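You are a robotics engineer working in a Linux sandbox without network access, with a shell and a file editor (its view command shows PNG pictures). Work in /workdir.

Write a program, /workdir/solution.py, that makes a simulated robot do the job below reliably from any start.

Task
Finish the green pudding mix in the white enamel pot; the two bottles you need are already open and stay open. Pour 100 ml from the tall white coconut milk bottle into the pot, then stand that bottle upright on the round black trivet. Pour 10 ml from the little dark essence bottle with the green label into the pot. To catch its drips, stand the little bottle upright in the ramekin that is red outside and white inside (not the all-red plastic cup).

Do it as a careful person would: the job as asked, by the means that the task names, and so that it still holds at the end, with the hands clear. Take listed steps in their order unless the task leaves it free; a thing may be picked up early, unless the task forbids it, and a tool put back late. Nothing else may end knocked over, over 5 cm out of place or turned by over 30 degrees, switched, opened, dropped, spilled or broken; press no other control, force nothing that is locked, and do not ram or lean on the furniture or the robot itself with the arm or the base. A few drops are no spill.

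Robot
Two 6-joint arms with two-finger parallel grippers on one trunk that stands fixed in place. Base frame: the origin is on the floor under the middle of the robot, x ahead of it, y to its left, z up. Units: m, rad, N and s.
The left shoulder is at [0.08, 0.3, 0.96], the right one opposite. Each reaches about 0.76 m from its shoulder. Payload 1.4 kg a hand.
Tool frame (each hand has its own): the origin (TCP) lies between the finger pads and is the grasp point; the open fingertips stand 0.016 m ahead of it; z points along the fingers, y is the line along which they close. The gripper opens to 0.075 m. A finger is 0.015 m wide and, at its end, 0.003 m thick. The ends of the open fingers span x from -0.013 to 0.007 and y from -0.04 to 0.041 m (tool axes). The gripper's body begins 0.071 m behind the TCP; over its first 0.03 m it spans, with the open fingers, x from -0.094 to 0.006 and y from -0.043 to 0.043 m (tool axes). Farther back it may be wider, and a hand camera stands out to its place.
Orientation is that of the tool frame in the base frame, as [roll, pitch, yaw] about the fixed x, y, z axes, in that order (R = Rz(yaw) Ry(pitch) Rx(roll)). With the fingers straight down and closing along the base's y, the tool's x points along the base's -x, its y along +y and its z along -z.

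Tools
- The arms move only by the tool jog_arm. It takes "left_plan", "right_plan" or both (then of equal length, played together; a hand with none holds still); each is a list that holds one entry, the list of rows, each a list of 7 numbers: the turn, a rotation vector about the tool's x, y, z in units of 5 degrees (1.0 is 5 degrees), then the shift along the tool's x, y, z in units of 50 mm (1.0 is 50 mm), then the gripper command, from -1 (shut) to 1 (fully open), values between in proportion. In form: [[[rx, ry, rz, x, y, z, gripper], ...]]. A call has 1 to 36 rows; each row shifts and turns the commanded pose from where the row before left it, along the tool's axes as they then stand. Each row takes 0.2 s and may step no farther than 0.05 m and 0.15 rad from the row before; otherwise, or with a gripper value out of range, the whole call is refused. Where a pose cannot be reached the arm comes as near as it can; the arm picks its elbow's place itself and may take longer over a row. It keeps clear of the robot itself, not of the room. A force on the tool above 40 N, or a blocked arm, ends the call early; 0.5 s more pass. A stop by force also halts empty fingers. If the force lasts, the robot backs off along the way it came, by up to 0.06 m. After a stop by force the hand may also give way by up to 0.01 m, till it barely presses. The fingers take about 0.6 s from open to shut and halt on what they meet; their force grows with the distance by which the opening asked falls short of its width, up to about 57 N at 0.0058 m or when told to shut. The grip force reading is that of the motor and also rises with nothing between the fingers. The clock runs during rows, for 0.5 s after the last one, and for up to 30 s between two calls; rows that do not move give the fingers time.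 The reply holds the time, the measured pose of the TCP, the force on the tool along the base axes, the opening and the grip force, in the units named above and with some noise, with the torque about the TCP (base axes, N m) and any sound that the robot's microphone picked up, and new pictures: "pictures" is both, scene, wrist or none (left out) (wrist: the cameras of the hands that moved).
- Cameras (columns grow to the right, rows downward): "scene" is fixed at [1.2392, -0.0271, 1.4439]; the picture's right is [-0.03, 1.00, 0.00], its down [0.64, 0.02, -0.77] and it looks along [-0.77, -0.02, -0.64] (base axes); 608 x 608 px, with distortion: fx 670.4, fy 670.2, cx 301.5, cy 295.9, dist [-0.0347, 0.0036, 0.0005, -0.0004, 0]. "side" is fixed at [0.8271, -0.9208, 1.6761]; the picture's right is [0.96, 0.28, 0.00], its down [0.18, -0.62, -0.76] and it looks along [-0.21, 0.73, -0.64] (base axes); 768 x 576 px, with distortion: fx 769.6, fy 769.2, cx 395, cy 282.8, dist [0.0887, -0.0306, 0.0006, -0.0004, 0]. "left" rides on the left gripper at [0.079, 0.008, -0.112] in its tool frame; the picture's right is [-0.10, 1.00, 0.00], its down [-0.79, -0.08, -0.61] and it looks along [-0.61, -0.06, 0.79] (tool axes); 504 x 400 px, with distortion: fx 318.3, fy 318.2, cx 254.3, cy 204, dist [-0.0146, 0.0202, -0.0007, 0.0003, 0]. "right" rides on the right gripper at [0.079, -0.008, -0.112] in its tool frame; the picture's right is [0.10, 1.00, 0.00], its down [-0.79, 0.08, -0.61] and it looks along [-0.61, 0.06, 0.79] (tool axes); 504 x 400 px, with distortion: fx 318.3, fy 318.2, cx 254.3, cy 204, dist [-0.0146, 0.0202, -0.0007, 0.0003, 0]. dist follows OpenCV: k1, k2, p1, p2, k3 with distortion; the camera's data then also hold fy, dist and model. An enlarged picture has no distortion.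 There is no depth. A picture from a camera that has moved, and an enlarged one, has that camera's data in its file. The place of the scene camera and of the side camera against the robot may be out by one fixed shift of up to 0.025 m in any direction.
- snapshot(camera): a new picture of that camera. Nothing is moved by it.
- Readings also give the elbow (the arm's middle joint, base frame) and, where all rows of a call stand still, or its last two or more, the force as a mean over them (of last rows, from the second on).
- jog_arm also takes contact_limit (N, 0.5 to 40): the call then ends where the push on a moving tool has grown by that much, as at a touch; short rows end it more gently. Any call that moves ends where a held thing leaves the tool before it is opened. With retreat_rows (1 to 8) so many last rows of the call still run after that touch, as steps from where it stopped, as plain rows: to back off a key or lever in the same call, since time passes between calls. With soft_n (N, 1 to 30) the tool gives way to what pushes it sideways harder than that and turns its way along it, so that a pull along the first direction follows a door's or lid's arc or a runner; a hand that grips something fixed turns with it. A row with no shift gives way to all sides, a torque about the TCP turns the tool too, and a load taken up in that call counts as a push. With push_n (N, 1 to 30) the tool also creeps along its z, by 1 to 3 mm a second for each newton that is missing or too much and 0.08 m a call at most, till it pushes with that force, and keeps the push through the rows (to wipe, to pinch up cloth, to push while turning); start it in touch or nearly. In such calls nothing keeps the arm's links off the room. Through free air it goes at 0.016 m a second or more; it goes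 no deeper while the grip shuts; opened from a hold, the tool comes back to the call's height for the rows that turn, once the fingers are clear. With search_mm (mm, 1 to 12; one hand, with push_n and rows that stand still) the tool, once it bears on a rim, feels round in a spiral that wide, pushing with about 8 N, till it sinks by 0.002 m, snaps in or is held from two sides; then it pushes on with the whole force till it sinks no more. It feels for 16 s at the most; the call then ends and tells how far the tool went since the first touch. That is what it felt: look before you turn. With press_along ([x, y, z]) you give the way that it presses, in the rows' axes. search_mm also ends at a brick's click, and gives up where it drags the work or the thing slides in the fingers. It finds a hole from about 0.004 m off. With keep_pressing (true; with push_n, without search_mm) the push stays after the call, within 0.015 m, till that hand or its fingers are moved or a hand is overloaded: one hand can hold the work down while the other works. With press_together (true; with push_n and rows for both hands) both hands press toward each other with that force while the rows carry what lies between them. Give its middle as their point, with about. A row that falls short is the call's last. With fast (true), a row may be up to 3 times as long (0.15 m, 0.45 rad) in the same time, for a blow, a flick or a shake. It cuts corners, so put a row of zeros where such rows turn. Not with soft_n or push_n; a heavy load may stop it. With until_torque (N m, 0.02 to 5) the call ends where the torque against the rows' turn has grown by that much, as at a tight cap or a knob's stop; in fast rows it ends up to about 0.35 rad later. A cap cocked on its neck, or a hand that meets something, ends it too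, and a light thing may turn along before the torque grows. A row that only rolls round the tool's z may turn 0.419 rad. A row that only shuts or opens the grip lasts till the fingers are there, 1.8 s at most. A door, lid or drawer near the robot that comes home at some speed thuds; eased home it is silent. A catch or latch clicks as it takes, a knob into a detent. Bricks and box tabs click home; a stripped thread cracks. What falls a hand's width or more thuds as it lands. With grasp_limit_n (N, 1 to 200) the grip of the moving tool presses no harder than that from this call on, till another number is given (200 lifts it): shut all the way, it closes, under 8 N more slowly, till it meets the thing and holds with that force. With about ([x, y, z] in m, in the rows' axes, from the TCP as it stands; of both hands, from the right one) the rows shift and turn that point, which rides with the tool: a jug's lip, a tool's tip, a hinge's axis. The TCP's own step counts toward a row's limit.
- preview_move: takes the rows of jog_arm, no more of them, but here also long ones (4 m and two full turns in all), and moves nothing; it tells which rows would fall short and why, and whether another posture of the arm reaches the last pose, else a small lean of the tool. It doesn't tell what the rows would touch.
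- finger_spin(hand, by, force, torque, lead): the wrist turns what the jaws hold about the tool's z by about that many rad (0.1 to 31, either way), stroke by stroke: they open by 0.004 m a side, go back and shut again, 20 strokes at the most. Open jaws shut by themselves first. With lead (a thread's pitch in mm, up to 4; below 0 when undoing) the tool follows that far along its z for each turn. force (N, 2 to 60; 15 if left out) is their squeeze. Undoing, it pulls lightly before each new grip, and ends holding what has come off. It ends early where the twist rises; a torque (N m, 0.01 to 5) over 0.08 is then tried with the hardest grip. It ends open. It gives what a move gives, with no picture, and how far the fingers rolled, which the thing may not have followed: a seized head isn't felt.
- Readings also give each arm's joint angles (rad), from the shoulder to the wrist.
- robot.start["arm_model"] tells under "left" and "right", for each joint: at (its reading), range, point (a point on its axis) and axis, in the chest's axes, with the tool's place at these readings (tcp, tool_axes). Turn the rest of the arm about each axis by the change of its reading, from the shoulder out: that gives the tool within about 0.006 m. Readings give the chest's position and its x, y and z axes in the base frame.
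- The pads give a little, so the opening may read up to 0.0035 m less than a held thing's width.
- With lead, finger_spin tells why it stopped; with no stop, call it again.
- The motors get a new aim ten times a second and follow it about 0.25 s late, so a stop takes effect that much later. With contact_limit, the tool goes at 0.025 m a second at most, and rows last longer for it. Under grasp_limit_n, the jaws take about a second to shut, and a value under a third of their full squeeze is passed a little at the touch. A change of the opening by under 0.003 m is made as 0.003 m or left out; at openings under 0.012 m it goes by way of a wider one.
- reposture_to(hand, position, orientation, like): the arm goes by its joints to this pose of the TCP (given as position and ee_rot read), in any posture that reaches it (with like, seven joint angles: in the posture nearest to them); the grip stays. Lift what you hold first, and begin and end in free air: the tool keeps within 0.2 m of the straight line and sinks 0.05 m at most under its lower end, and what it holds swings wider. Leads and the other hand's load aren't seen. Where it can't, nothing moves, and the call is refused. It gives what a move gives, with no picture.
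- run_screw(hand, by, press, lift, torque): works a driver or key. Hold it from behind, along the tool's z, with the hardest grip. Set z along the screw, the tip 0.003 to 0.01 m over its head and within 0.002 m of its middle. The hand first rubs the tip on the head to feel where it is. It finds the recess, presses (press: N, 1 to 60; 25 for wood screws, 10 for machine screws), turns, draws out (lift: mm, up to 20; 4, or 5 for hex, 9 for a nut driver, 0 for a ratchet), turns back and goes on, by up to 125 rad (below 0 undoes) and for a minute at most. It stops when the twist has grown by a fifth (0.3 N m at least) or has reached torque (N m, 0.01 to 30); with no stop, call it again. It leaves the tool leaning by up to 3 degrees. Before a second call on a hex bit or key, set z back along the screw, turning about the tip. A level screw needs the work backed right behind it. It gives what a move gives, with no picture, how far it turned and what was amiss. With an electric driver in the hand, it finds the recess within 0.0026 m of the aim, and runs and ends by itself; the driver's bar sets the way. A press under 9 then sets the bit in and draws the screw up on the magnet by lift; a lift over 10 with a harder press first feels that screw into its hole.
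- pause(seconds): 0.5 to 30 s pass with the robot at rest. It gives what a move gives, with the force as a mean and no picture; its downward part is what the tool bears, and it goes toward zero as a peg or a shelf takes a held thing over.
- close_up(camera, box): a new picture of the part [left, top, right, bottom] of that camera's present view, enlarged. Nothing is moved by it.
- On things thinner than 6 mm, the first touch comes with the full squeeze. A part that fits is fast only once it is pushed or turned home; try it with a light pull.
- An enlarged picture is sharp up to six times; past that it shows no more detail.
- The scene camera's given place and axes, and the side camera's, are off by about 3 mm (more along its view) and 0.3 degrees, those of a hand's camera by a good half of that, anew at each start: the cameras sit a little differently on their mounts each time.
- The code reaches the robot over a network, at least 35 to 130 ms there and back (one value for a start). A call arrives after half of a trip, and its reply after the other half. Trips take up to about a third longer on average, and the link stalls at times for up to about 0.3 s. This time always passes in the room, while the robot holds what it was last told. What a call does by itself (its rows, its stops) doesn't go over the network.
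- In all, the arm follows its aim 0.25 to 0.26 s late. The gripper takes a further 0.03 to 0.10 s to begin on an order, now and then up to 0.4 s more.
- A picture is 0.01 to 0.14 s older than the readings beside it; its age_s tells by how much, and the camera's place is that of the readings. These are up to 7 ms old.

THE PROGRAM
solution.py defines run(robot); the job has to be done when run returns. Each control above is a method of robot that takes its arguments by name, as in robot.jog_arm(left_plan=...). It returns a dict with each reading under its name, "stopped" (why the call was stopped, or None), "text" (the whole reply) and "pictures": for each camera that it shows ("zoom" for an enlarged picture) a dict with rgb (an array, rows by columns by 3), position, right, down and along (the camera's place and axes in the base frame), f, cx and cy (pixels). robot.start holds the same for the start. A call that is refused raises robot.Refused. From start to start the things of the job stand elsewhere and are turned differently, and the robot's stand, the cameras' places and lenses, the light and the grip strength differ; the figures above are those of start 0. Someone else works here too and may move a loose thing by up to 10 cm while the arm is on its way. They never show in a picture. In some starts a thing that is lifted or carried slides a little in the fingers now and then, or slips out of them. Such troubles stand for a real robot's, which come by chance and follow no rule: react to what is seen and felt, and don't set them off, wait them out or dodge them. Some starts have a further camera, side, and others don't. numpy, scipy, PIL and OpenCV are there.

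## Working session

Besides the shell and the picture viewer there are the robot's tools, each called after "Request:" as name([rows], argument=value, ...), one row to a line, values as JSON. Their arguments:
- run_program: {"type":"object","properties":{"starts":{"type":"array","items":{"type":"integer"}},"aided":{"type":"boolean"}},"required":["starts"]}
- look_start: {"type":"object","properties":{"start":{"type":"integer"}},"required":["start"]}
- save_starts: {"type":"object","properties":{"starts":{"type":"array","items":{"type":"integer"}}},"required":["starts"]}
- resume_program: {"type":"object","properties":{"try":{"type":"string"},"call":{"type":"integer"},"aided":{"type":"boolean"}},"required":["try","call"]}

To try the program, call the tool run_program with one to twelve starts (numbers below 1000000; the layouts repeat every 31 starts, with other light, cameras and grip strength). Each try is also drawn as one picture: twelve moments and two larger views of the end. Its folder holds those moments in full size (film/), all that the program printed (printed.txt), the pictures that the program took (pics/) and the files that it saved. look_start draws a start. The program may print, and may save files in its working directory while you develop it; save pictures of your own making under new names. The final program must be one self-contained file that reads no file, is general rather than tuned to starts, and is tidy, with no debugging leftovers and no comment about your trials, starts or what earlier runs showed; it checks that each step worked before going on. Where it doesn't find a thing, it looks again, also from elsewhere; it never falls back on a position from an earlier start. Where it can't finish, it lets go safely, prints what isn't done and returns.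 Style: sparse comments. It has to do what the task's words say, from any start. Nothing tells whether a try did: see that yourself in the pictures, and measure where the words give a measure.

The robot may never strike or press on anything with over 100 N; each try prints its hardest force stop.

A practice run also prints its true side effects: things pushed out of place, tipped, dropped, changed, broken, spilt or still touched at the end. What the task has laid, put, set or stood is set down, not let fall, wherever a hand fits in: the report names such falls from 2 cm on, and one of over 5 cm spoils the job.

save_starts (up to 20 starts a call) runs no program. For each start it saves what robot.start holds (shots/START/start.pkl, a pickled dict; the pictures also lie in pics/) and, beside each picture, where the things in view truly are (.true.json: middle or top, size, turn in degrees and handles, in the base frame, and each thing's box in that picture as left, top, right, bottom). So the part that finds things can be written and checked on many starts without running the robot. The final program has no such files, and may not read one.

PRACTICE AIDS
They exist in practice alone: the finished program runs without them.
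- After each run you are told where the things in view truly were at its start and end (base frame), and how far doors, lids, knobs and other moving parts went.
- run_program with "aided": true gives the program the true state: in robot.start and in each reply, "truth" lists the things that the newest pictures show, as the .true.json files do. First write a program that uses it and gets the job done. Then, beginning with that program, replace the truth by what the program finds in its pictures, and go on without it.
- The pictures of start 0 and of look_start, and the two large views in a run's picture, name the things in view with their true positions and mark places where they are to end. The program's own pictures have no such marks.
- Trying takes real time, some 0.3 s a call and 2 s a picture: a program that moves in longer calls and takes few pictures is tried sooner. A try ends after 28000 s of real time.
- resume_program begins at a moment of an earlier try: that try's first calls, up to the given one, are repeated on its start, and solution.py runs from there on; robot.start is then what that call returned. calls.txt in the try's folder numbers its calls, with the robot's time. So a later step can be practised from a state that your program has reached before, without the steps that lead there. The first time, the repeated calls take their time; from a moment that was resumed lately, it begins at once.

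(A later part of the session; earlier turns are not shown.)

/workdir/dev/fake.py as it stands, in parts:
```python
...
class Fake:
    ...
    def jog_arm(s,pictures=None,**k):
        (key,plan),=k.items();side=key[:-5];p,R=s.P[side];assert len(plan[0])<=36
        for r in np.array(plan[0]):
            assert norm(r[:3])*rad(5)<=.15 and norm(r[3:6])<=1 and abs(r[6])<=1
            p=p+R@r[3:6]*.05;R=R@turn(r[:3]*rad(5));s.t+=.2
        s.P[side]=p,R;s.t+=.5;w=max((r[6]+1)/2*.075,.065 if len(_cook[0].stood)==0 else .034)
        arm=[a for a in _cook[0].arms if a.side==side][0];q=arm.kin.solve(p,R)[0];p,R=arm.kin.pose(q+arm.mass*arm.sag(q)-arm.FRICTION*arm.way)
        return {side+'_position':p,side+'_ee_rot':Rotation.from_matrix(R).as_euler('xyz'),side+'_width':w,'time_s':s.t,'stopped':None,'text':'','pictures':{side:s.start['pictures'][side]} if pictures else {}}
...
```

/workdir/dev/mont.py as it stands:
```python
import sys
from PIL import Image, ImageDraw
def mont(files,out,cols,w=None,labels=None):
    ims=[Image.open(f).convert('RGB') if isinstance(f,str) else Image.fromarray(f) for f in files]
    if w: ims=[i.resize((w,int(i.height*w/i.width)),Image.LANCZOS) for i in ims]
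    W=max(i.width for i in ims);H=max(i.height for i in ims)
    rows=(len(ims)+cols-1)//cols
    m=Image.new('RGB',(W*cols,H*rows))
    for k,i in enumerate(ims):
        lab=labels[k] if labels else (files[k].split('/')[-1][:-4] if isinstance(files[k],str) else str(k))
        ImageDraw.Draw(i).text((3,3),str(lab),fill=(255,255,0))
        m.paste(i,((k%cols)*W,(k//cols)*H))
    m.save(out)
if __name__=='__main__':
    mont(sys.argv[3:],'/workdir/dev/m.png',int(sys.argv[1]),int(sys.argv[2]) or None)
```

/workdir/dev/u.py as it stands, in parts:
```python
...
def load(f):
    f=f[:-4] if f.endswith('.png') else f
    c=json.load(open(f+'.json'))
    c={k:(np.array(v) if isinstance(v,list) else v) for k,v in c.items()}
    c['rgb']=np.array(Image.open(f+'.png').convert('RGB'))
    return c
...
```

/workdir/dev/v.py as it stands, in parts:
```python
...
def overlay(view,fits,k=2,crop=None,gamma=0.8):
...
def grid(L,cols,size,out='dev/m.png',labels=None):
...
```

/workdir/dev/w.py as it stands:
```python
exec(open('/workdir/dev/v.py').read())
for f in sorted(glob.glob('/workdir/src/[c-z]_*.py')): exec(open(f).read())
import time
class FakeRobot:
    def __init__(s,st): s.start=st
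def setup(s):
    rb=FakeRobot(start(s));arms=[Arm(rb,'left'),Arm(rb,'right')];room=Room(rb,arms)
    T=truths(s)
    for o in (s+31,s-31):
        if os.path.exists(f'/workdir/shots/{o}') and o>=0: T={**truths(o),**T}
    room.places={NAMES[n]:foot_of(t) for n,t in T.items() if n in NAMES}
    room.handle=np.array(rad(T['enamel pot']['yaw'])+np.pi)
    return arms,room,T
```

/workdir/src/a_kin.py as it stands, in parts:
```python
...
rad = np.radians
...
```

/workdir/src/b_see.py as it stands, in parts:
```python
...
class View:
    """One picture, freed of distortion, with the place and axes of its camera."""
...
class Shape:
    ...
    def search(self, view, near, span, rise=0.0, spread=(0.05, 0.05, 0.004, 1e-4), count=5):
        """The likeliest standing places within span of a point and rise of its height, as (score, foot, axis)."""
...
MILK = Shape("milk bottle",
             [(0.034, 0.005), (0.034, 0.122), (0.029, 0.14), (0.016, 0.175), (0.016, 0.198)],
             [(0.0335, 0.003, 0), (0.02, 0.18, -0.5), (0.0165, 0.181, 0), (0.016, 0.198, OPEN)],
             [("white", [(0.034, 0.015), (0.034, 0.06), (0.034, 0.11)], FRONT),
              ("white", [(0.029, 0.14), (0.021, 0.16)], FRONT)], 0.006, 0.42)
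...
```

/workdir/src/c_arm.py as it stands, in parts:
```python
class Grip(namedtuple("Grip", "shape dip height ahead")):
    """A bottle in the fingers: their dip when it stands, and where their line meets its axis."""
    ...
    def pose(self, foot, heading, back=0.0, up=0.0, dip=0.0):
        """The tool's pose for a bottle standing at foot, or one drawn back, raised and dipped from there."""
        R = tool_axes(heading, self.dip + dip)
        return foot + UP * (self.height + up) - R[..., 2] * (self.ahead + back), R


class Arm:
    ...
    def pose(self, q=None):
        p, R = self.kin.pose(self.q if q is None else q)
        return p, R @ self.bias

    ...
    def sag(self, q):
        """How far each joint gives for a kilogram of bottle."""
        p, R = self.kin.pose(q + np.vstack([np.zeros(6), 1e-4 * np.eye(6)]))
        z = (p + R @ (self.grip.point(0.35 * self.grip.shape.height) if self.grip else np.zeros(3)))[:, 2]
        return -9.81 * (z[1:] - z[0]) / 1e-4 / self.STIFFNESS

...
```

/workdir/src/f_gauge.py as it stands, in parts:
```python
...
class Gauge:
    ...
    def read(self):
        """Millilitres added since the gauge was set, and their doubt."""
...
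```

Request:
run_program(starts=[14,7,13], aided=true)

```text
start 14: the program ran to its end; ended at 75 s after 59 calls; force stops 0; side effects: coconut milk tipped; coconut milk is still touched; coconut milk does not stay where it was left; picture: runs/012_start14/film.png
truly, at the start (base frame, m): coconut milk bottle middle [0.721, -0.099, 0.859], turned -45.0 degrees; enamel pot middle [0.687, 0.134, 0.806], turned -45.0 degrees; trivet top [0.624, -0.243, 0.778], turned -152.0 degrees; pandan essence bottle middle [0.368, 0.15, 0.805], turned -6.0 degrees; ramekin middle [0.455, -0.056, 0.783], turned 25.0 degrees; fluted pudding mould middle [0.387, 0.373, 0.795], turned -45.0 degrees; lid middle [0.587, 0.332, 0.767], turned -45.0 degrees; banana slice middle [0.531, 0.484, 0.768], turned -167.0 degrees; trivet middle [0.624, -0.243, 0.769], turned -152.0 degrees; banana slice middle [0.511, 0.512, 0.768], turned -150.0 degrees; banana slice middle [0.565, 0.475, 0.768], turned -178.0 degrees; gas knob middle [0.189, 0.456, 0.807], turned to 0.0 degrees (shut 0.0, open 170.0); cartridge lock middle [0.331, 0.56, 0.798], slid to 0.0 (shut 0.0, open 0.01); cartridge cover middle [0.312, 0.569, 0.842], turned to -0.0 degrees (shut 0.0, open 120.0); banana slice middle [0.544, 0.518, 0.768], turned -141.0 degrees; banana slice middle [0.515, 0.547, 0.768], turned 125.0 degrees
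truly, at the end (base frame, m): coconut milk bottle middle [0.608, 0.22, 1.004], turned -5.0 degrees; enamel pot middle [0.687, 0.134, 0.806], turned -45.0 degrees; trivet top [0.624, -0.243, 0.778], turned -152.0 degrees; pandan essence bottle middle [0.368, 0.15, 0.805], turned -6.0 degrees; ramekin middle [0.455, -0.056, 0.783], turned 25.0 degrees; cartridge cover middle [0.312, 0.569, 0.842], turned to -0.0 degrees (shut 0.0, open 120.0); gas knob middle [0.189, 0.456, 0.807], turned to 0.0 degrees (shut 0.0, open 170.0); cartridge lock middle [0.331, 0.56, 0.798], slid to 0.0 (shut 0.0, open 0.01); lid middle [0.587, 0.332, 0.767], turned -45.0 degrees; fluted pudding mould middle [0.387, 0.373, 0.795], turned -45.0 degrees; whisk middle [0.788, 0.255, 0.784], turned -47.0 degrees; table gas stove middle [0.198, 0.643, 0.816], turned -45.0 degrees; agar box flap middle [0.781, 0.442, 0.835], turned to -0.0 degrees (shut 0.0, open 150.0); banana slice middle [0.511, 0.512, 0.768], turned -150.0 degrees; banana slice middle [0.515, 0.547, 0.768], turned 125.0 degrees; banana slice middle [0.531, 0.484, 0.768], turned -167.0 degrees
truly, parts that move: gas knob turns from 0 (shut) to 170 (open) degrees: 0 at the start, 0 to 0 on the way, 0 at the end; cartridge lock slides from 0 (shut) to 10 (open) mm: 0 at the start, 0 to 0 on the way, 0 at the end; cartridge cover turns from 0 (shut) to 120 (open) degrees: -0 at the start, -0 to -0 on the way, -0 at the end; agar box flap turns from 0 (shut) to 150 (open) degrees: -0 at the start, -0 to -0 on the way, -0 at the end
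m was blocked; the commanded pose is now the measured one

During handling of the above exception, another exception occurred:

Traceback (most recent call last):
  File "solution.py", line 1225, in run
    small(arm,q,'far')
    ~~~~~^^^^^^^^^^^^^
  File "solution.py", line 1201, in small
    except Trouble as t: _log('trouble',t);follow2(arm,q)
                                           ~~~~~~~^^^^^^^
  File "solution.py", line 1214, in follow2
    self.send(rows+[[0.]*6])
    ~~~~~~~~~^^^^^^^^^^^^^^^
  File "solution.py", line 437, in send
    raise Trouble(reply["stopped"])
<run_path>.Trouble: stopped in row 4 (right hand): the arm was blocked; the commanded pose is now the measured one

start 7: the program ran to its end; ended at 172 s after 139 calls; force stops 0; side effects: coconut milk tipped; coconut milk is still touched; picture: runs/012_start7/film.png
truly, at the start (base frame, m): coconut milk bottle middle [0.59, -0.23, 0.859], turned -90.0 degrees; enamel pot middle [0.702, -0.028, 0.806], turned -96.0 degrees; trivet top [0.406, -0.107, 0.778], turned 103.0 degrees; pandan essence bottle middle [0.475, 0.27, 0.805], turned 43.0 degrees; ramekin middle [0.347, 0.12, 0.783], turned 3.0 degrees; trivet middle [0.406, -0.107, 0.769], turned 103.0 degrees; ladle middle [0.625, -0.417, 0.802], turned -101.0 degrees; fluted pudding mould middle [0.688, 0.34, 0.795], turned -90.0 degrees; gas knob middle [0.606, 0.539, 0.807], turned to 0.0 degrees (shut 0.0, open 170.0); lid middle [0.73, -0.25, 0.768], turned -90.0 degrees; spoon middle [0.72, -0.4, 0.769], turned -90.0 degrees; lid middle [0.8, 0.17, 0.767], turned -90.0 degrees; cartridge cover middle [0.773, 0.532, 0.842], turned to -0.0 degrees (shut 0.0, open 120.0); cartridge lock middle [0.78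, 0.512, 0.798], slid to 0.0 (shut 0.0, open 0.01)
truly, at the end (base frame, m): coconut milk bottle middle [0.632, 0.06, 1.021], turned -111.0 degrees; enamel pot middle [0.702, -0.028, 0.806], turned -96.0 degrees; trivet top [0.406, -0.107, 0.778], turned 103.0 degrees; pandan essence bottle middle [0.475, 0.27, 0.805], turned 43.0 degrees; ramekin middle [0.347, 0.12, 0.783], turned 3.0 degrees; gas knob middle [0.606, 0.539, 0.807], turned to 0.0 degrees (shut 0.0, open 170.0); fluted pudding mould middle [0.688, 0.34, 0.795], turned -90.0 degrees; lid middle [0.8, 0.17, 0.767], turned -90.0 degrees; cartridge cover middle [0.773, 0.532, 0.842], turned to -0.0 degrees (shut 0.0, open 120.0); trivet middle [0.406, -0.107, 0.769], turned 103.0 degrees; whisk middle [0.887, -0.027, 0.784], turned -92.0 degrees; cartridge lock middle [0.78, 0.512, 0.798], slid to 0.0 (shut 0.0, open 0.01); table gas stove middle [0.745, 0.665, 0.816], turned -90.0 degrees; lid middle [0.73, -0.25, 0.768], turned -90.0 degrees; banana slice middle [0.885, 0.286, 0.768], turned 137.0 degrees; agar box flap middle [1.015, 0.11, 0.835], turned to -0.0 degrees (shut 0.0, open 150.0)
truly, parts that move: gas knob turns from 0 (shut) to 170 (open) degrees: 0 at the start, 0 to 0 on the way, 0 at the end; cartridge cover turns from 0 (shut) to 120 (open) degrees: -0 at the start, -0 to -0 on the way, -0 at the end; cartridge lock slides from 0 (shut) to 10 (open) mm: 0 at the start, 0 to 0 on the way, 0 at the end; agar box flap turns from 0 (shut) to 150 (open) degrees: -0 at the start, -0 to -0 on the way, -0 at the end

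start 13: the program ran to its end; ended at 165 s after 129 calls; force stops 0; side effects: coconut milk tipped; coconut milk is still touched; picture: runs/012_start13/film.png
truly, at the start (base frame, m): coconut milk bottle middle [0.792, -0.099, 0.859], turned -45.0 degrees; enamel pot middle [0.758, 0.134, 0.806], turned -45.0 degrees; trivet top [0.67, -0.245, 0.778], turned 166.0 degrees; pandan essence bottle middle [0.391, 0.088, 0.805], turned -79.0 degrees; ramekin middle [0.408, -0.03, 0.783], turned 117.0 degrees; fluted pudding mould middle [0.458, 0.373, 0.795], turned -45.0 degrees; gas knob middle [0.26, 0.456, 0.807], turned to 0.0 degrees (shut 0.0, open 170.0); cartridge cover middle [0.382, 0.569, 0.842], turned to -0.0 degrees (shut 0.0, open 120.0); cartridge lock middle [0.402, 0.56, 0.798], slid to 0.0 (shut 0.0, open 0.01); lid middle [0.658, 0.332, 0.767], turned -45.0 degrees; trivet middle [0.67, -0.245, 0.769], turned 166.0 degrees; banana slice middle [0.602, 0.484, 0.768], turned -167.0 degrees; banana slice middle [0.582, 0.512, 0.768], turned -150.0 degrees; banana slice middle [0.636, 0.475, 0.768], turned -178.0 degrees; banana slice middle [0.615, 0.518, 0.768], turned -141.0 degrees; banana slice middle [0.585, 0.547, 0.768], turned 125.0 degrees
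truly, at the end (base frame, m): coconut milk bottle middle [0.749, -0.01, 1.017], turned -5.0 degrees; enamel pot middle [0.758, 0.134, 0.806], turned -45.0 degrees; trivet top [0.67, -0.245, 0.778], turned 166.0 degrees; pandan essence bottle middle [0.391, 0.088, 0.805], turned -79.0 degrees; ramekin middle [0.408, -0.03, 0.783], turned 117.0 degrees; cartridge cover middle [0.382, 0.569, 0.842], turned to -0.0 degrees (shut 0.0, open 120.0); fluted pudding mould middle [0.458, 0.373, 0.795], turned -45.0 degrees; cartridge lock middle [0.402, 0.56, 0.798], slid to 0.0 (shut 0.0, open 0.01); banana slice middle [0.582, 0.512, 0.768], turned -150.0 degrees; banana slice middle [0.602, 0.484, 0.768], turned -167.0 degrees; gas knob middle [0.26, 0.456, 0.807], turned to 0.0 degrees (shut 0.0, open 170.0); banana slice middle [0.585, 0.547, 0.768], turned 125.0 degrees; banana slice middle [0.615, 0.518, 0.768], turned -141.0 degrees; banana slice middle [0.636, 0.475, 0.768], turned -178.0 degrees; plate for the banana slices middle [0.631, 0.525, 0.77], turned -45.0 degrees; banana slice middle [0.61, 0.572, 0.768], turned 68.0 degrees
truly, parts that move: gas knob turns from 0 (shut) to 170 (open) degrees: 0 at the start, 0 to 0 on the way, 0 at the end; cartridge cover turns from 0 (shut) to 120 (open) degrees: -0 at the start, -0 to -0 on the way, -0 at the end; cartridge lock slides from 0 (shut) to 10 (open) mm: 0 at the start, 0 to 0 on the way, 0 at the end
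```

```bash
cd /workdir; grep -h "\] at\|raw\|after\|back\|trouble\|^far\|^near" runs/012_start14/log.txt | sed 's/; the commanded.*one//; s/ (right hand)//' | cut -c1-150; for s in 7 13; do echo == $s;  grep -h "\] at\|blocked\|after\|^far\|^near" runs/012_start$s/log.txt | grep -v '!!' | sed 's/; the commanded.*one//; s/ (right hand)//'| cut -c1-150; done
```

```text
[32 44s p21] at [ 0.651  1.069  0.858 -0.441  1.48   1.069] 0.2808901653861908
[33 44s p21] raw (-0.006, 1, 0) lag [-4.5  2.3 31.9] z 1054.1 None F [1.4, 1.5, -0.1]
[34 45s p21] raw (-0.006, 1, 0) lag [-3.6  1.4 30.4] z 1049.6 None F [2.5, 2.8, 0.8]
[35 46s p21] raw (-0.006, 1, 0) lag [-3.6  2.2 34. ] z 1040.0 None F [1.0, 1.6, 0.5]
[36 47s p21] raw (-0.006, 1, 0) lag [-3.4  1.6 29.6] z 1038.4 None F [0.0, 0.8, -0.8]
[37 48s p21] raw (0.006, 1, 0) lag [-3.3  1.8 35.1] z 1038.9 None F [-3.3, -3.1, -2.2]
[38 49s p21] raw (0.006, 1, 0) lag [-3.2  1.8 42.9] z 1037.1 None F [-5.9, -5.8, -4.0]
[39 49s p21] raw (0.006, 1, 0) lag [-3.7  1.6 43.8] z 1042.2 None F [-12.5, -9.9, -3.1]
[40 50s p21] raw (0.006, 1, 0) lag [-3.9  1.1 41.5] z 1050.5 None F [-0.3, -1.0, -3.7]
[41 51s p21] raw (0.006, 1, 0) lag [-4.   0.8 46. ] z 1052.0 None F [-10.9, -8.1, -3.0]
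[42 52s p21] raw (0.006, 1, 0) lag [-4.3  0.7 45.7] z 1058.3 None F [1.0, -0.2, -3.4]
[43 53s p21] raw (0.006, 1, 0) lag [-4.2  0.6 49.9] z 1060.1 None F [-5.2, -4.5, -5.6]
[44 54s p21] raw (-0.015, 2, 1) lag [-3.7  0.6 37.3] z 1042.7 None F [4.5, 2.8, -0.6]
[45 55s p21] raw (0.015, 2, 1) lag [-4.7  0.5 40.3] z 1069.7 None F [-5.3, -3.2, -3.1]
[46 56s p21] raw (-0.015, 2, 1) lag [-3.7  0.5 37. ] z 1043.0 None F [2.5, 1.4, -0.6]
[47 58s p21] raw (0.03, 1, 3) lag [-4.6  0.3 36.7] z 1073.3 None F [-7.1, -5.9, -1.9]
[48 59s p21] raw (-0.015, 2, 1) lag [-3.7 -0.3 33.5] z 1046.5 None F [1.3, 0.5, -1.6]
[49 62s p21] raw (0.004, 10, 1) lag [-4.3 -0.3 44.2] z 1075.8 None F [-4.6, -3.6, -4.5]
[50 63s p21] raw (-0.015, 2, 1) lag [-3.8 -0.4 45.1] z 1044.9 None F [2.1, 3.5, -1.9]
[58 73s p21] trouble stopped in row 3: the arm was blocked
== 7
[40 49s p22] at [0.476 0.659 1.28  0.001 1.53  1.166] 0.3361686967617186
far 1 1 3 first [2.  1.4 6.3] second [1.  1.  5.5]
far 0.6 1 3 first [ 2.2  2.1 12. ] second [1.2 0.9 2.8]
far 0.6 0.6 3 first [1.2 1.6 5.9] second [1.3 0.5 3.3]
far 0.6 0.6 6 first [1.  0.5 6. ] second [0.5 0.4 5.6]
far 0.3 0.6 3 first [ 1.2  1.3 10.9] second [0.3 1.1 2.3]
near 1 1 3 first [0.7 1.6 1.5] second [1.3 1.2 2. ]
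near 0.6 1 3 first [1.  0.3 0.9] second [0.4 0.4 0.5]
near 0.6 0.6 3 first [1.4 0.5 1.5] second [0.8 0.2 0.9]
near 0.6 0.6 6 first [0.7 0.6 1.2] second [0.3 0.8 1.4]
near 0.3 0.6 3 first [2.9 0.9 4. ] second [0.9 0.1 0.8]
== 13
[30 40s p21] at [ 0.516  1.08   0.79  -0.267  1.781 -1.047] 0.25318320333679184
far 1 1 3 first [0.9 1.4 9.7] second [0.7 0.7 7.4]
far 0.6 1 3 first [ 1.8  1.8 16. ] second [0.8 1.  5.5]
far 0.6 0.6 3 first [ 0.9  1.1 11.3] second [0.7 0.8 7.7]
far 0.6 0.6 6 first [1.5 1.2 9. ] second [0.7 0.9 5.8]
far 0.3 0.6 3 first [ 0.8  0.7 12.2] second [0.3 0.7 7.1]
near 1 1 3 first [1.1 1.2 4.1] second [0.3 0.4 1.6]
near 0.6 1 3 first [1.  0.9 2.1] second [0.3 0.3 0.4]
near 0.6 0.6 3 first [1.5 0.6 1.2] second [1.1 0.4 1.4]
near 0.6 0.6 6 first [0.3 1.1 1.1] second [0.3 0.4 1.2]
near 0.3 0.6 3 first [2.9 2.1 3.4] second [0.7 0.3 0.9]
```

```bash
cd /workdir; cat > dev/t.py <<'E'
exec(open('/workdir/dev/w.py').read())
import pickle
np.set_printoptions(precision=3,suppress=True,linewidth=200)
for s in (14,13,7):
    arms,room,T=setup(s);arm=arms[1];arm.grip=Grip(MILK,rad(15),.115,.003)
    D=pickle.load(open(f'runs/012_start{s}/d.pkl','rb'));print(s)
    for tag,fs,gain,rows,k,qa,q,qe,last,way,mass in D[:8]:
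        aim=last-mass*arm.sag(q);P=lambda q:arm.kin.pose(q)[0]
        print(k,'goal-start',((P(q)-P(qa))*1000).round(0),'lag start',((P(aim)-P(qa))*1000).round(0),'lag end',((P(aim)-P(qe))*1000).round(0),'dq',((aim-qe)*1000).round(0),way.round(1))
E
python dev/t.py; tail -3 runs/012_start14/calls.txt
```

```text
14
0 goal-start [  3.  15. -18.] lag start [-0. 19. 18.] lag end [-1.  2. 36.] dq [  4.  -2. -49. -42.   9.  33.] [ 1.  1. -1.  1.  1.  1.]
1 goal-start [ 2. -1.  0.] lag start [ 4. -2. 36.] lag end [-0. -1. 38.] dq [  0. -12. -32. -49.   6.  28.] [-0.1  1.  -1.   1.   1.   0.4]
0 goal-start [  7. -26.  12.] lag start [  5. -29.  58.] lag end [-6. -4. 60.] dq [ -3. -61.  12. -88. -10.  34.] [-1.  -1.   1.  -1.  -1.   0.9]
1 goal-start [-3. -1. 14.] lag start [-11.  -5.  74.] lag end [-7. -4. 58.] dq [ -1. -57.   8. -88.  -4.  29.] [-0.6 -1.   1.  -1.  -1.   1. ]
0 goal-start [-2.  4.  3.] lag start [-7.  3. 56.] lag end [-6.  1. 54.] dq [  7. -35. -28. -62.   8.  22.] [ 1.   0.5 -1.   1.   1.  -0.8]
1 goal-start [-1.  2.  2.] lag start [-7.  3. 56.] lag end [-4. -0. 45.] dq [  3. -26. -22. -59.   4.  30.] [ 1.   1.  -1.   1.   0.9  0.8]
0 goal-start [-14.  12. -10.] lag start [-20.  10.  45.] lag end [-6. -2. 59.] dq [  2. -49.  -5. -85.   4.  26.] [ 1. -1.  1. -1.  1.  1.]
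13
0 goal-start [  0.  15. -17.] lag start [ 1. 17. 12.] lag end [ 0.  2. 33.] dq [  4. -10. -27. -52.   8. -33.] [ 1.  1. -1.  1.  1. -1.]
1 goal-start [-1.  0.  3.] lag start [-2.  2. 46.] lag end [-2.  1. 42.] dq [  4. -39.   5. -71.   1. -29.] [ 1.  -1.   1.  -1.   0.2 -0.9]
0 goal-start [  8. -26.  11.] lag start [  8. -30.  54.] lag end [-2. -3. 54.] dq [ -3. -57.   8. -67.  -6. -25.] [-1.  -1.   1.  -1.  -1.   0.1]
1 goal-start [-2.  1. 11.] lag start [-5. -1. 60.] lag end [-3. -1. 48.] dq [  1. -46.  -6. -47.   0. -23.] [-0.3 -1.   1.   1.  -1.   1. ]
0 goal-start [-1.  4.  3.] lag start [-3.  4. 46.] lag end [-2.  3. 44.] dq [  8. -19. -41. -41.  13. -27.] [ 1.   1.  -1.   1.   1.   0.2]
1 goal-start [-0.  2.  1.] lag start [-3.  5. 45.] lag end [-2.  2. 35.] dq [  5. -16. -24. -51.   9. -23.] [ 1.   1.  -1.   1.   1.   0.8]
0 goal-start [-15.  12.  -9.] lag start [-19.  13.  35.] lag end [-3. -1. 59.] dq [  4. -53. -10. -70.   7. -24.] [ 1. -1.  1. -1.  1.  1.]
1 goal-start [ 0. -1. 16.] lag start [-3. -4. 85.] lag end [-4. -2. 58.] dq [  1. -46. -20. -63.  -0. -26.] [ 0.1 -1.  -1.  -1.  -0.1  0.8]
7
0 goal-start [ 2. 14. -9.] lag start [ 9. 21. 31.] lag end [ 7.  9. 41.] dq [  5. -10. -33. -78.  -2.  37.] [ 1.  1. -1. -1.  1.  1.]
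1 goal-start [0. 1. 1.] lag start [ 6. 11. 42.] lag end [ 7.  9. 42.] dq [  3.  -9. -35. -80. -12.  29.] [ 1.  1. -1. -1.  0.  1.]
0 goal-start [ 10. -26.  12.] lag start [ 15. -24.  62.] lag end [ 3.  4. 62.] dq [ -2. -47. -40. -53. -19.  20.] [-1. -1. -1.  1. -1. -1.]
1 goal-start [-2.  2. 11.] lag start [-2.  9. 73.] lag end [ 0.  5. 55.] dq [  2. -44. -23. -66. -20.  28.] [ 0.6 -1.  -1.   1.  -1.   0.2]
0 goal-start [-2.  2. -2.] lag start [-4.  8. 42.] lag end [ 1.  4. 48.] dq [  2. -43. -12. -63.  -7.  28.] [ 1. -1.  1.  1.  1.  1.]
1 goal-start [ 2. -2.  4.] lag start [ 7. -1. 61.] lag end [ 4.  1. 51.] dq [ -3. -38. -24. -68.  -7.  20.] [-0.7 -0.8 -1.   1.   1.  -0.8]
0 goal-start [-17.  14.  -6.] lag start [-15.  19.  42.] lag end [ 4.  4. 53.] dq [ -1. -41. -15. -86. -13.  34.] [ 1. -1.  1. -1.  1.  1.]
1 goal-start [ 2. -0.  5.] lag start [ 9.  3. 59.] lag end [ 6.  3. 49.] dq [ -5. -25. -36. -67. -18.  29.] [-0.8  0.2 -1.  -0.5 -1.   1. ]
57 71.2 s jog_arm
58 73.0 s jog_arm
59 74.9 s jog_arm
```

```bash
cd /workdir; cat > solution.py <<'E'
import numpy as np
from scipy.spatial.transform import Rotation
def run(robot):
    S={'r':robot.start}
    def go(tag,d,n,w=0):
        r0=S['r'];R=Rotation.from_euler('xyz',r0['right_ee_rot']).as_matrix()
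        s=R.T@np.array([0,0,d])/.05
        r=robot.jog_arm(right_plan=[[[0,0,0,*map(float,s),-1]]*n+[[0]*6+[-1]]*w]);S['r']=r
        print(tag,d,n,w,'z %.1f dt %.1f'%(r['right_position'][2]*1000,r['time_s']-r0['time_s']),(r['stopped'] or '')[:60],r['right_wrist_force'])
        return r['stopped']
    def after():
        for i in range(2): go('  after',0,2)
    print(S['r']['right_position'])
    for d,n,w in [(0,8,0),(.001,10,1),(0,8,0),(-.01,3,1),(.012,2,1),(.012,2,1),(-.02,3,1),(.04,2,1),(-.02,4,1),(.048,3,1),(-.03,4,1)]:
        if go('',d,n,w):
            after();go('  up',.01,6,1)
E
```

```text
(no output)
```

Request:
resume_program(try="012_start14", call=57)

```text
start 14: the program ran to its end; ended at 99 s after 17 calls; force stops 0; side effects: coconut milk tipped; coconut milk is still touched; picture: runs/013_start14/film.png
truly, at the start (base frame, m): coconut milk bottle middle [0.721, -0.099, 0.859], turned -45.0 degrees; enamel pot middle [0.687, 0.134, 0.806], turned -45.0 degrees; trivet top [0.624, -0.243, 0.778], turned -152.0 degrees; pandan essence bottle middle [0.368, 0.15, 0.805], turned -6.0 degrees; ramekin middle [0.455, -0.056, 0.783], turned 25.0 degrees; fluted pudding mould middle [0.387, 0.373, 0.795], turned -45.0 degrees; lid middle [0.587, 0.332, 0.767], turned -45.0 degrees; banana slice middle [0.531, 0.484, 0.768], turned -167.0 degrees; trivet middle [0.624, -0.243, 0.769], turned -152.0 degrees; banana slice middle [0.511, 0.512, 0.768], turned -150.0 degrees; banana slice middle [0.565, 0.475, 0.768], turned -178.0 degrees; gas knob middle [0.189, 0.456, 0.807], turned to 0.0 degrees (shut 0.0, open 170.0); cartridge lock middle [0.331, 0.56, 0.798], slid to 0.0 (shut 0.0, open 0.01); cartridge cover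 middle [0.312, 0.569, 0.842], turned to -0.0 degrees (shut 0.0, open 120.0); banana slice middle [0.544, 0.518, 0.768], turned -141.0 degrees; banana slice middle [0.515, 0.547, 0.768], turned 125.0 degrees
truly, at the end (base frame, m): coconut milk bottle middle [0.583, 0.196, 0.91], turned -24.0 degrees; enamel pot middle [0.687, 0.134, 0.806], turned -45.0 degrees; trivet top [0.624, -0.243, 0.778], turned -152.0 degrees; pandan essence bottle middle [0.368, 0.15, 0.805], turned -6.0 degrees; ramekin middle [0.455, -0.056, 0.783], turned 25.0 degrees; cartridge cover middle [0.312, 0.569, 0.842], turned to -0.0 degrees (shut 0.0, open 120.0); lid middle [0.587, 0.332, 0.767], turned -45.0 degrees; gas knob middle [0.189, 0.456, 0.807], turned to 0.0 degrees (shut 0.0, open 170.0); cartridge lock middle [0.331, 0.56, 0.798], slid to 0.0 (shut 0.0, open 0.01); whisk middle [0.788, 0.255, 0.784], turned -47.0 degrees; fluted pudding mould middle [0.387, 0.373, 0.795], turned -45.0 degrees; table gas stove middle [0.198, 0.643, 0.816], turned -45.0 degrees; agar box flap middle [0.781, 0.442, 0.835], turned to -0.0 degrees (shut 0.0, open 150.0); banana slice middle [0.565, 0.475, 0.768], turned -178.0 degrees; lid middle [0.834, -0.014, 0.768], turned -45.0 degrees; banana slice middle [0.597, 0.489, 0.768], turned 141.0 degrees
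truly, parts that move: gas knob turns from 0 (shut) to 170 (open) degrees: 0 at the start, 0 to 0 on the way, 0 at the end; cartridge lock slides from 0 (shut) to 10 (open) mm: 0 at the start, 0 to 0 on the way, 0 at the end; cartridge cover turns from 0 (shut) to 120 (open) degrees: -0 at the start, -0 to -0 on the way, -0 at the end; agar box flap turns from 0 (shut) to 150 (open) degrees: -0 at the start, -0 to -0 on the way, -0 at the end
[0.6082, 0.2019, 1.0385]
 0 8 0 z 1038.2 dt 2.3  [8.0, 6.3, -2.9]
 0.001 10 1 z 1017.1 dt 3.3 stopped in row 11 (right hand): the arm was blocked; the com [0.7, -0.6, -0.7]
  after 0 2 0 z 1016.9 dt 1.0  [0.8, 1.3, -0.1]
  after 0 2 0 z 1016.7 dt 1.0  [1.2, 1.1, -1.4]
  up 0.01 6 1 z 1018.0 dt 2.5 stopped in row 7 (right hand): the arm was blocked; the comm [1.4, 0.4, -0.2]
 0 8 0 z 1017.5 dt 2.2  [0.9, 0.7, -1.0]
 -0.01 3 1 z 983.8 dt 1.4  [0.3, 0.5, -0.6]
 0.012 2 1 z 983.2 dt 1.2  [-1.9, 0.0, -4.2]
 0.012 2 1 z 975.2 dt 1.7 stopped in row 3 (right hand): the arm was blocked; the comm [0.5, 0.7, -0.9]
  after 0 2 0 z 975.0 dt 1.0  [0.9, 1.1, -1.5]
  after 0 2 0 z 974.8 dt 1.0  [1.5, 1.1, -2.3]
  up 0.01 6 1 z 1033.7 dt 2.0  [-8.4, -6.8, -3.3]
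 -0.02 3 1 z 960.0 dt 1.4  [4.4, 3.4, -1.9]
 0.04 2 1 z 1053.0 dt 1.3  [-14.4, -11.1, -6.6]
 -0.02 4 1 z 946.6 dt 1.6  [10.6, 9.4, -3.0]
 0.048 3 1 z 1103.1 dt 1.2  [-5.4, -4.2, -2.6]
 -0.03 4 1 z 933.7 dt 1.6  [13.4, 11.8, -4.9]
```

```bash
cd /workdir
for s in 0 3; do echo == $s; sed -n '/held poured essence/,$p' runs/011_start$s/log.txt | grep -v "cand" | sed 's/dq.*//' | cut -c1-170; done
```

```text
== 0
[320 362s p202] held poured essence bottle centre err(tool) [-12.3 -15.8   2. ] tilt 61 61.9 w 0.0333
[322 362s p204] find ramekin True [0.473 0.001 0.76 ] err [-3.6  9.1  0. ]
[323 368s p204]   follow r {} p [0.47  0.    0.882] err [ 0.9  2.2 -0.9] 
[325 368s p206] find ramekin True [0.473 0.001 0.76 ] err [-3.6  9.1  0. ]
[326 370s p206]   follow r {'pace': 0.5, 'free': False} p [ 0.468 -0.002  0.838] err [-1.3 -0.7  0. ] 
[327 372s p206]   follow r {'pace': 0.25, 'mass': 0.0, 'free': False} p [0.478 0.005 0.828] err [ 8.1  6.6 21. ] 
[328 373s p206]   follow r {'free': False} p [0.477 0.006 0.83 ] err [-0.2  1.5  1.7] 
[329 375s p206] opening 0.051000000000000004 0.0512
[330 376s p206]   follow r {'pace': 0.4} p [ 0.443 -0.018  0.847] err [-1.3 -0.2 -1.3] 
[331 378s p206]   follow r {} p [ 0.42  -0.037  0.889] err [ 0.8 -0.2  0.6] 
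[331 378s p206] set_down True
[332 383s p206]   follow r {} p [ 0.281 -0.487  1.052] err [-1.1 -0.1  2.6] 
[334 383s p208] find ramekin True [0.473 0.001 0.76 ] err [-3.6  9.1  0. ]
[334 383s p208] find essence bottle True [0.484 0.01  0.771] err [-7.7  3.8  3. ]
== 3
[204 254s p134] held poured essence bottle centre err(tool) [ -8.    4.  -16.2] tilt 63 61.9 w 0.0332
[206 254s p136] find ramekin True [ 0.334 -0.012  0.76 ] err [11.8 -1.3  0. ]
[207 260s p136]   follow l {} p [ 0.331 -0.008  0.881] err [ 0.4 -1.1  0.3] 
[209 260s p138] find ramekin True [ 0.334 -0.012  0.76 ] err [11.8 -1.3  0. ]
[210 263s p138]   follow l {'pace': 0.5, 'free': False} p [ 0.328 -0.005  0.833] err [-2.6  1.8 -2.4] 
[211 265s p138]   follow l {'pace': 0.25, 'mass': 0.0, 'free': False} p [ 0.333 -0.009  0.812] err [ 2.2 -2.7  6.8] 
[212 266s p138]   follow l {'pace': 0.25, 'mass': 0.0, 'free': False} p [ 0.342 -0.02   0.811] err [ 11.1 -13.2  22.2] 
[213 268s p138]   follow l {'free': False} p [ 0.342 -0.02   0.812] err [-0.  -0.3  1. ] 
[214 269s p138] opening 0.051000000000000004 0.0513
[215 271s p138]   follow l {'pace': 0.4} p [0.316 0.019 0.825] err [-4.9  2.8 -5.2] 
[216 272s p138]   follow l {} p [0.305 0.043 0.871] err [-0.2 -0.3  1.6] 
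[216 272s p138] set_down True
[217 278s p138]   follow l {} p [0.285 0.489 1.049] err [ 2.7  2.2 -0.8] 
[219 278s p140] find ramekin True [ 0.334 -0.012  0.76 ] err [10.8  0.7  0. ]
[221 278s p142]   inspect essence bottle {'scene': ('0.31', [1.0, 12.6, 2.3])}
[223 278s p144]   inspect essence bottle {'scene': ('0.29', [1.6, 11.8, 0.9]), 'side': ('0.18', [19.5, -1.9, 3.6])}
[225 278s p146]   inspect essence bottle {}
[225 278s p146] find essence bottle True [ 0.347 -0.017  0.771] err [6.6 8.  3. ]
```

View /workdir/runs/011_start3/film.png

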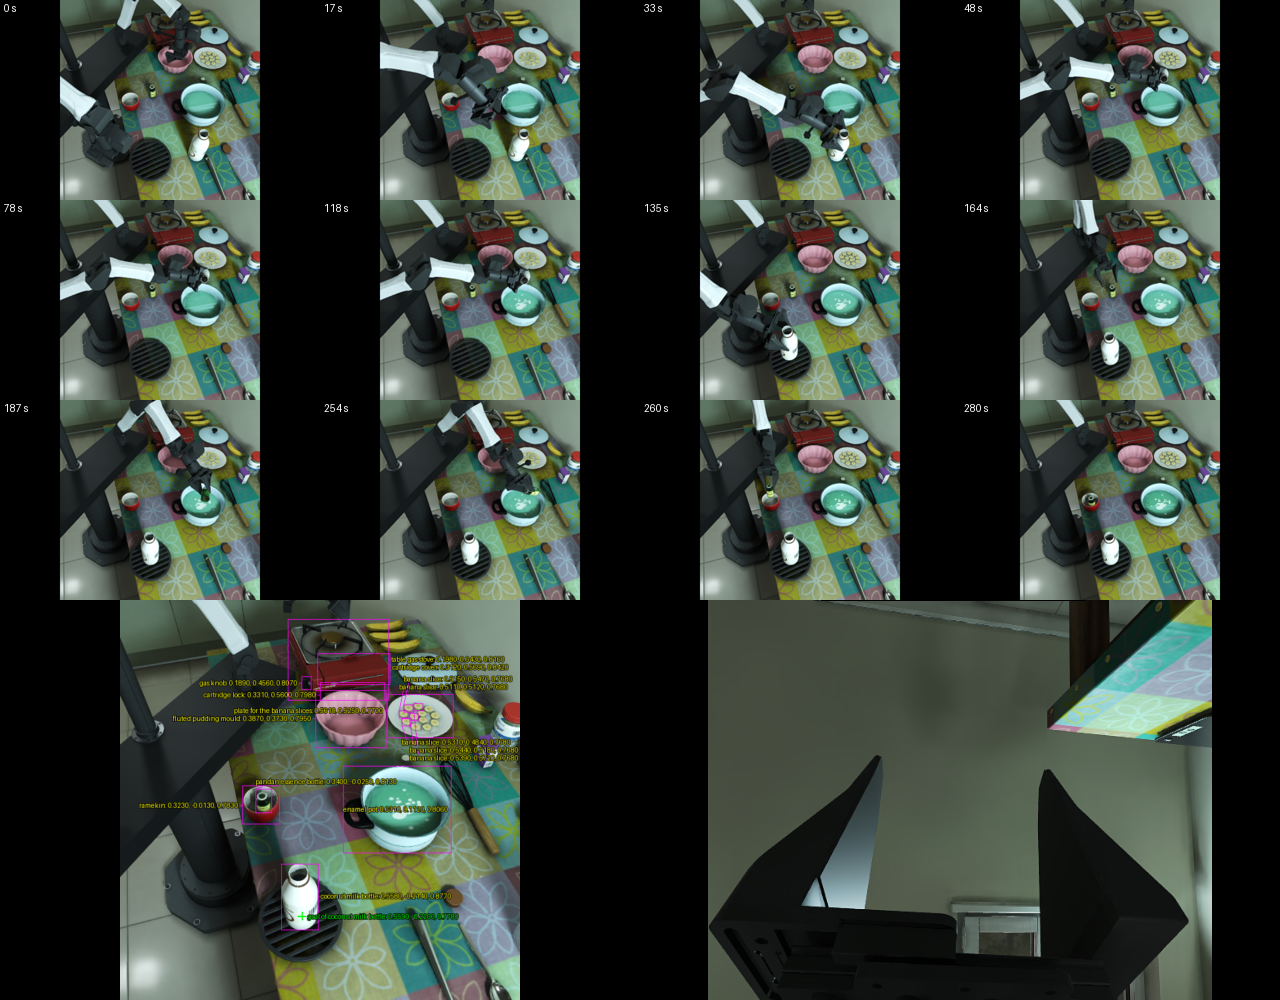

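```bash
cd /workdir; ls runs/011_start0/pics | grep -i "right\|left" | grep png | head -12 | tr '\n' ' '; ls runs/011_start3/pics | grep -i "right" | grep png | head -5| tr '\n' ' '; ls runs/011_start13/pics | grep -i "right" | grep png | head -5| tr '\n' ' '; cat dev/v.py dev/u.py | cut -c1-200
```

```text
000_left.png 000_right.png 018_right.png 022_right.png 027_right.png 029_right.png 047_right.png 051_right.png 056_right.png 058_right.png 180_right.png 182_right.png 000_right.png 018_right.png 023_right.png 025_right.png 029_right.png 000_right.png 018_right.png 021_right.png 023_right.png exec(open('/workdir/dev/u.py').read())
exec(open('/workdir/src/b_see.py').read())
NAMES={'coconut milk bottle':MILK,'pandan essence bottle':ESSENCE,'enamel pot':POT,'ramekin':RAMEKIN,'trivet':TRIVET}
def foot_of(t):
    p=np.array(t['centre'],float);p[2]=0.76
    if t['name']=='enamel pot': p+=0.024*np.array([np.cos(rad(t['yaw'])),np.sin(rad(t['yaw'])),0])
    return p
def feet(s):
    T=truths(s)
    if 'trivet' not in T: T={**truths(s+31),**T} if os.path.exists(f'/workdir/shots/{s+31}') else T
    return {NAMES[n]:foot_of(t) for n,t in T.items() if n in NAMES}
def overlay(view,fits,k=2,crop=None,gamma=0.8):
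    im=cv2.resize((255*(view.rgb/255)**gamma).astype(np.uint8),None,fx=k,fy=k,interpolation=cv2.INTER_CUBIC)
    for sh,foot,axis in fits:
        uv,n,seen,shown=sh.contour(view,foot,axis)
        for p in uv[shown]: cv2.circle(im,tuple(int(v) for v in ((p+0.5)*k-0.5)*16),26,(255,0,255),-1,cv2.LINE_AA,4)
    if crop:
        uv=(fits[0][0].contour(view,*fits[0][1:])[0]*k);a=np.maximum(0,uv.min(0)-crop).astype(int);b=(uv.max(0)+crop).astype(int)
        im=im[a[1]:b[1],a[0]:b[0]]
    return im
def grid(L,cols,size,out='dev/m.png',labels=None):
    T=[]
    for i,im in enumerate(L):
        k=size/max(im.shape[:2]) if im.size else 1
        im=cv2.resize(im,None,fx=k,fy=k,interpolation=cv2.INTER_AREA if k<1 else cv2.INTER_CUBIC) if im.size else np.zeros((1,1,3),np.uint8)
        im=np.ascontiguousarray(np.pad(im[:size,:size],((0,max(0,size-im.shape[0])),(0,max(0,size-im.shape[1])),(0,0))))
        if labels: cv2.putText(im,str(labels[i]),(2,13),0,0.45,(255,255,0))
        T.append(im)
    while len(T)%cols: T.append(0*T[0])
    Image.fromarray(np.vstack([np.hstack(T[i:i+cols]) for i in range(0,len(T),cols)])).save(out)
def local(v,sh,f,w=0.045,step=0.003,sigma=1.5):
    g=np.arange(-w,w,step);G=f+np.stack(np.meshgrid(g,g,[0]),-1).reshape(-1,3)
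    return G[sh.edge_score(v,G,UP,sigma).argmax()]
import json,sys,glob,pickle,os
import numpy as np, cv2
from PIL import Image
sys.path.insert(0,'/workdir/dev')
from mont import mont
exec(open('/workdir/src/a_kin.py').read())
exec(open('/workdir/dev/exp_base.py').read())
def load(f):
    f=f[:-4] if f.endswith('.png') else f
    c=json.load(open(f+'.json'))
    c={k:(np.array(v) if isinstance(v,list) else v) for k,v in c.items()}
    c['rgb']=np.array(Image.open(f+'.png').convert('RGB'))
    return c
def ray(c,u,v):
    return unit(c['along']+(u-c['cx'])/c['f']*c['right']+(v-c['cy'])/c['f']*c['down'])
def start(s): return pickle.load(open(f'/workdir/shots/{s}/start.pkl','rb'))
def truths(s):
    T={}
    for f in glob.glob(f'/workdir/shots/{s}/pics/*.true.json'):
        for t in json.load(open(f))['things']:
            if 'centre' in t: T[t['name']]=t
    return T
def merid(c,base,rr,z0,z1,s):
    v=unit((c['position']-base)*[1,1,0]);e=np.cross(UP,v)
    xs=np.arange(-rr,rr,s);zs=np.arange(z1,z0,-s)
    X=base+xs[None,:,None]*e+zs[:,None,None]*UP
    uv=proj(c,X).astype(np.float32)
    im=cv2.remap(c['rgb'],uv[...,0],uv[...,1],cv2.INTER_CUBIC)
    im=(255*(im/255.)**0.7).astype(np.uint8)
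    for z in np.arange(0,z1,0.01):
        y=min(int((z1-z)/s),len(im)-1);im[y,::4]=(255,0,255);cv2.putText(im,str(int(round(z*1000))),(0,y),0,0.35,(255,255,0))
    for x in np.arange(-0.2,0.2,0.01):
        if abs(x)<rr-s: im[::4,int((x+rr)/s)]=(255,0,255) if abs(x)>1e-5 else (255,255,0)
    return im
def hcat(L,out='dev/m.png'):
    H_=max(i.shape[0] for i in L)
    Image.fromarray(np.hstack([np.pad(i,((0,H_-i.shape[0]),(0,4),(0,0))) for i in L])).save(out)
```

```bash
cd /workdir; cat > dev/t.py <<'E'
exec(open('/workdir/dev/w.py').read())
L=[]
for r,ns,f in (('0',(47,51,56,58),None),('3',(18,23,25,29),None),('13',(18,21,23),None)):
    arms,room,T=setup(int(r));foot=room.places[MILK]
    for n in ns:
        v=View(load(f'runs/011_start{r}/pics/{n:03d}_right.png'))
        hits=MILK.search(v,foot,0.03,0.03,(0.03,0.03,0.02,0.08))
        print(r,n,[('%.2f'%h[0],((h[1]-foot)*1000).round(0).tolist(),np.degrees(h[2][:2]).round(1).tolist()) for h in hits[:3]])
        L.append(overlay(v,[(MILK,*hits[0][1:])],k=1))
grid(L,4,400)
E
python dev/t.py
```

```text
0 47 [('0.46', [-19.0, -6.0, 9.0], [0.1, 0.4]), ('0.46', [-19.0, -6.0, 9.0], [0.0, 0.5]), ('0.45', [-19.0, -6.0, 9.0], [-0.3, 0.3])]
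0 51 [('0.40', [-8.0, 3.0, 14.0], [-0.5, -1.2]), ('0.36', [7.0, 10.0, 8.0], [1.5, 0.8]), ('0.32', [22.0, 19.0, 28.0], [-1.6, -2.1])]
0 56 [('0.41', [-20.0, -1.0, 7.0], [-0.5, -0.3]), ('0.37', [-13.0, 4.0, 11.0], [-0.8, -1.0]), ('0.12', [-25.0, 10.0, 35.0], [0.3, -0.8])]
0 58 [('0.28', [-10.0, 7.0, 18.0], [1.6, 0.1]), ('0.22', [-3.0, 10.0, 34.0], [-0.8, -1.4]), ('0.09', [-24.0, -30.0, -1.0], [-0.2, 0.3])]
3 18 [('0.42', [-1.0, 2.0, 12.0], [-0.1, 0.5]), ('0.42', [-1.0, 2.0, 12.0], [-0.0, 0.6]), ('0.41', [-1.0, 3.0, 12.0], [-0.6, 0.4])]
3 23 [('0.39', [6.0, 3.0, 17.0], [-0.2, -0.1]), ('0.34', [19.0, 7.0, 23.0], [-0.7, -0.2]), ('0.14', [-21.0, 8.0, 19.0], [1.0, -1.1])]
3 25 [('0.31', [10.0, 2.0, 23.0], [1.2, 0.7]), ('0.27', [-12.0, 6.0, -8.0], [1.1, -1.2]), ('0.26', [-28.0, -7.0, -5.0], [1.0, 1.1])]
3 29 [('0.28', [12.0, 5.0, 25.0], [0.8, 0.3]), ('0.22', [-14.0, 5.0, -7.0], [0.7, -0.6]), ('0.18', [-16.0, 2.0, -13.0], [-0.1, -0.1])]
13 18 [('0.40', [-6.0, -1.0, 0.0], [1.7, 0.0]), ('0.39', [-6.0, -1.0, 0.0], [1.7, 0.0]), ('0.39', [-6.0, -1.0, 0.0], [1.6, 0.1])]
13 21 [('0.44', [1.0, 5.0, -0.0], [-0.4, -1.4]), ('0.39', [22.0, 11.0, 17.0], [0.2, -1.8]), ('0.39', [17.0, 10.0, 15.0], [0.9, -1.4])]
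13 23 [('0.44', [15.0, 6.0, 7.0], [-2.0, -2.1]), ('0.40', [15.0, 5.0, 6.0], [-1.5, -1.7]), ('0.37', [-39.0, -10.0, -19.0], [5.3, 2.2])]
```

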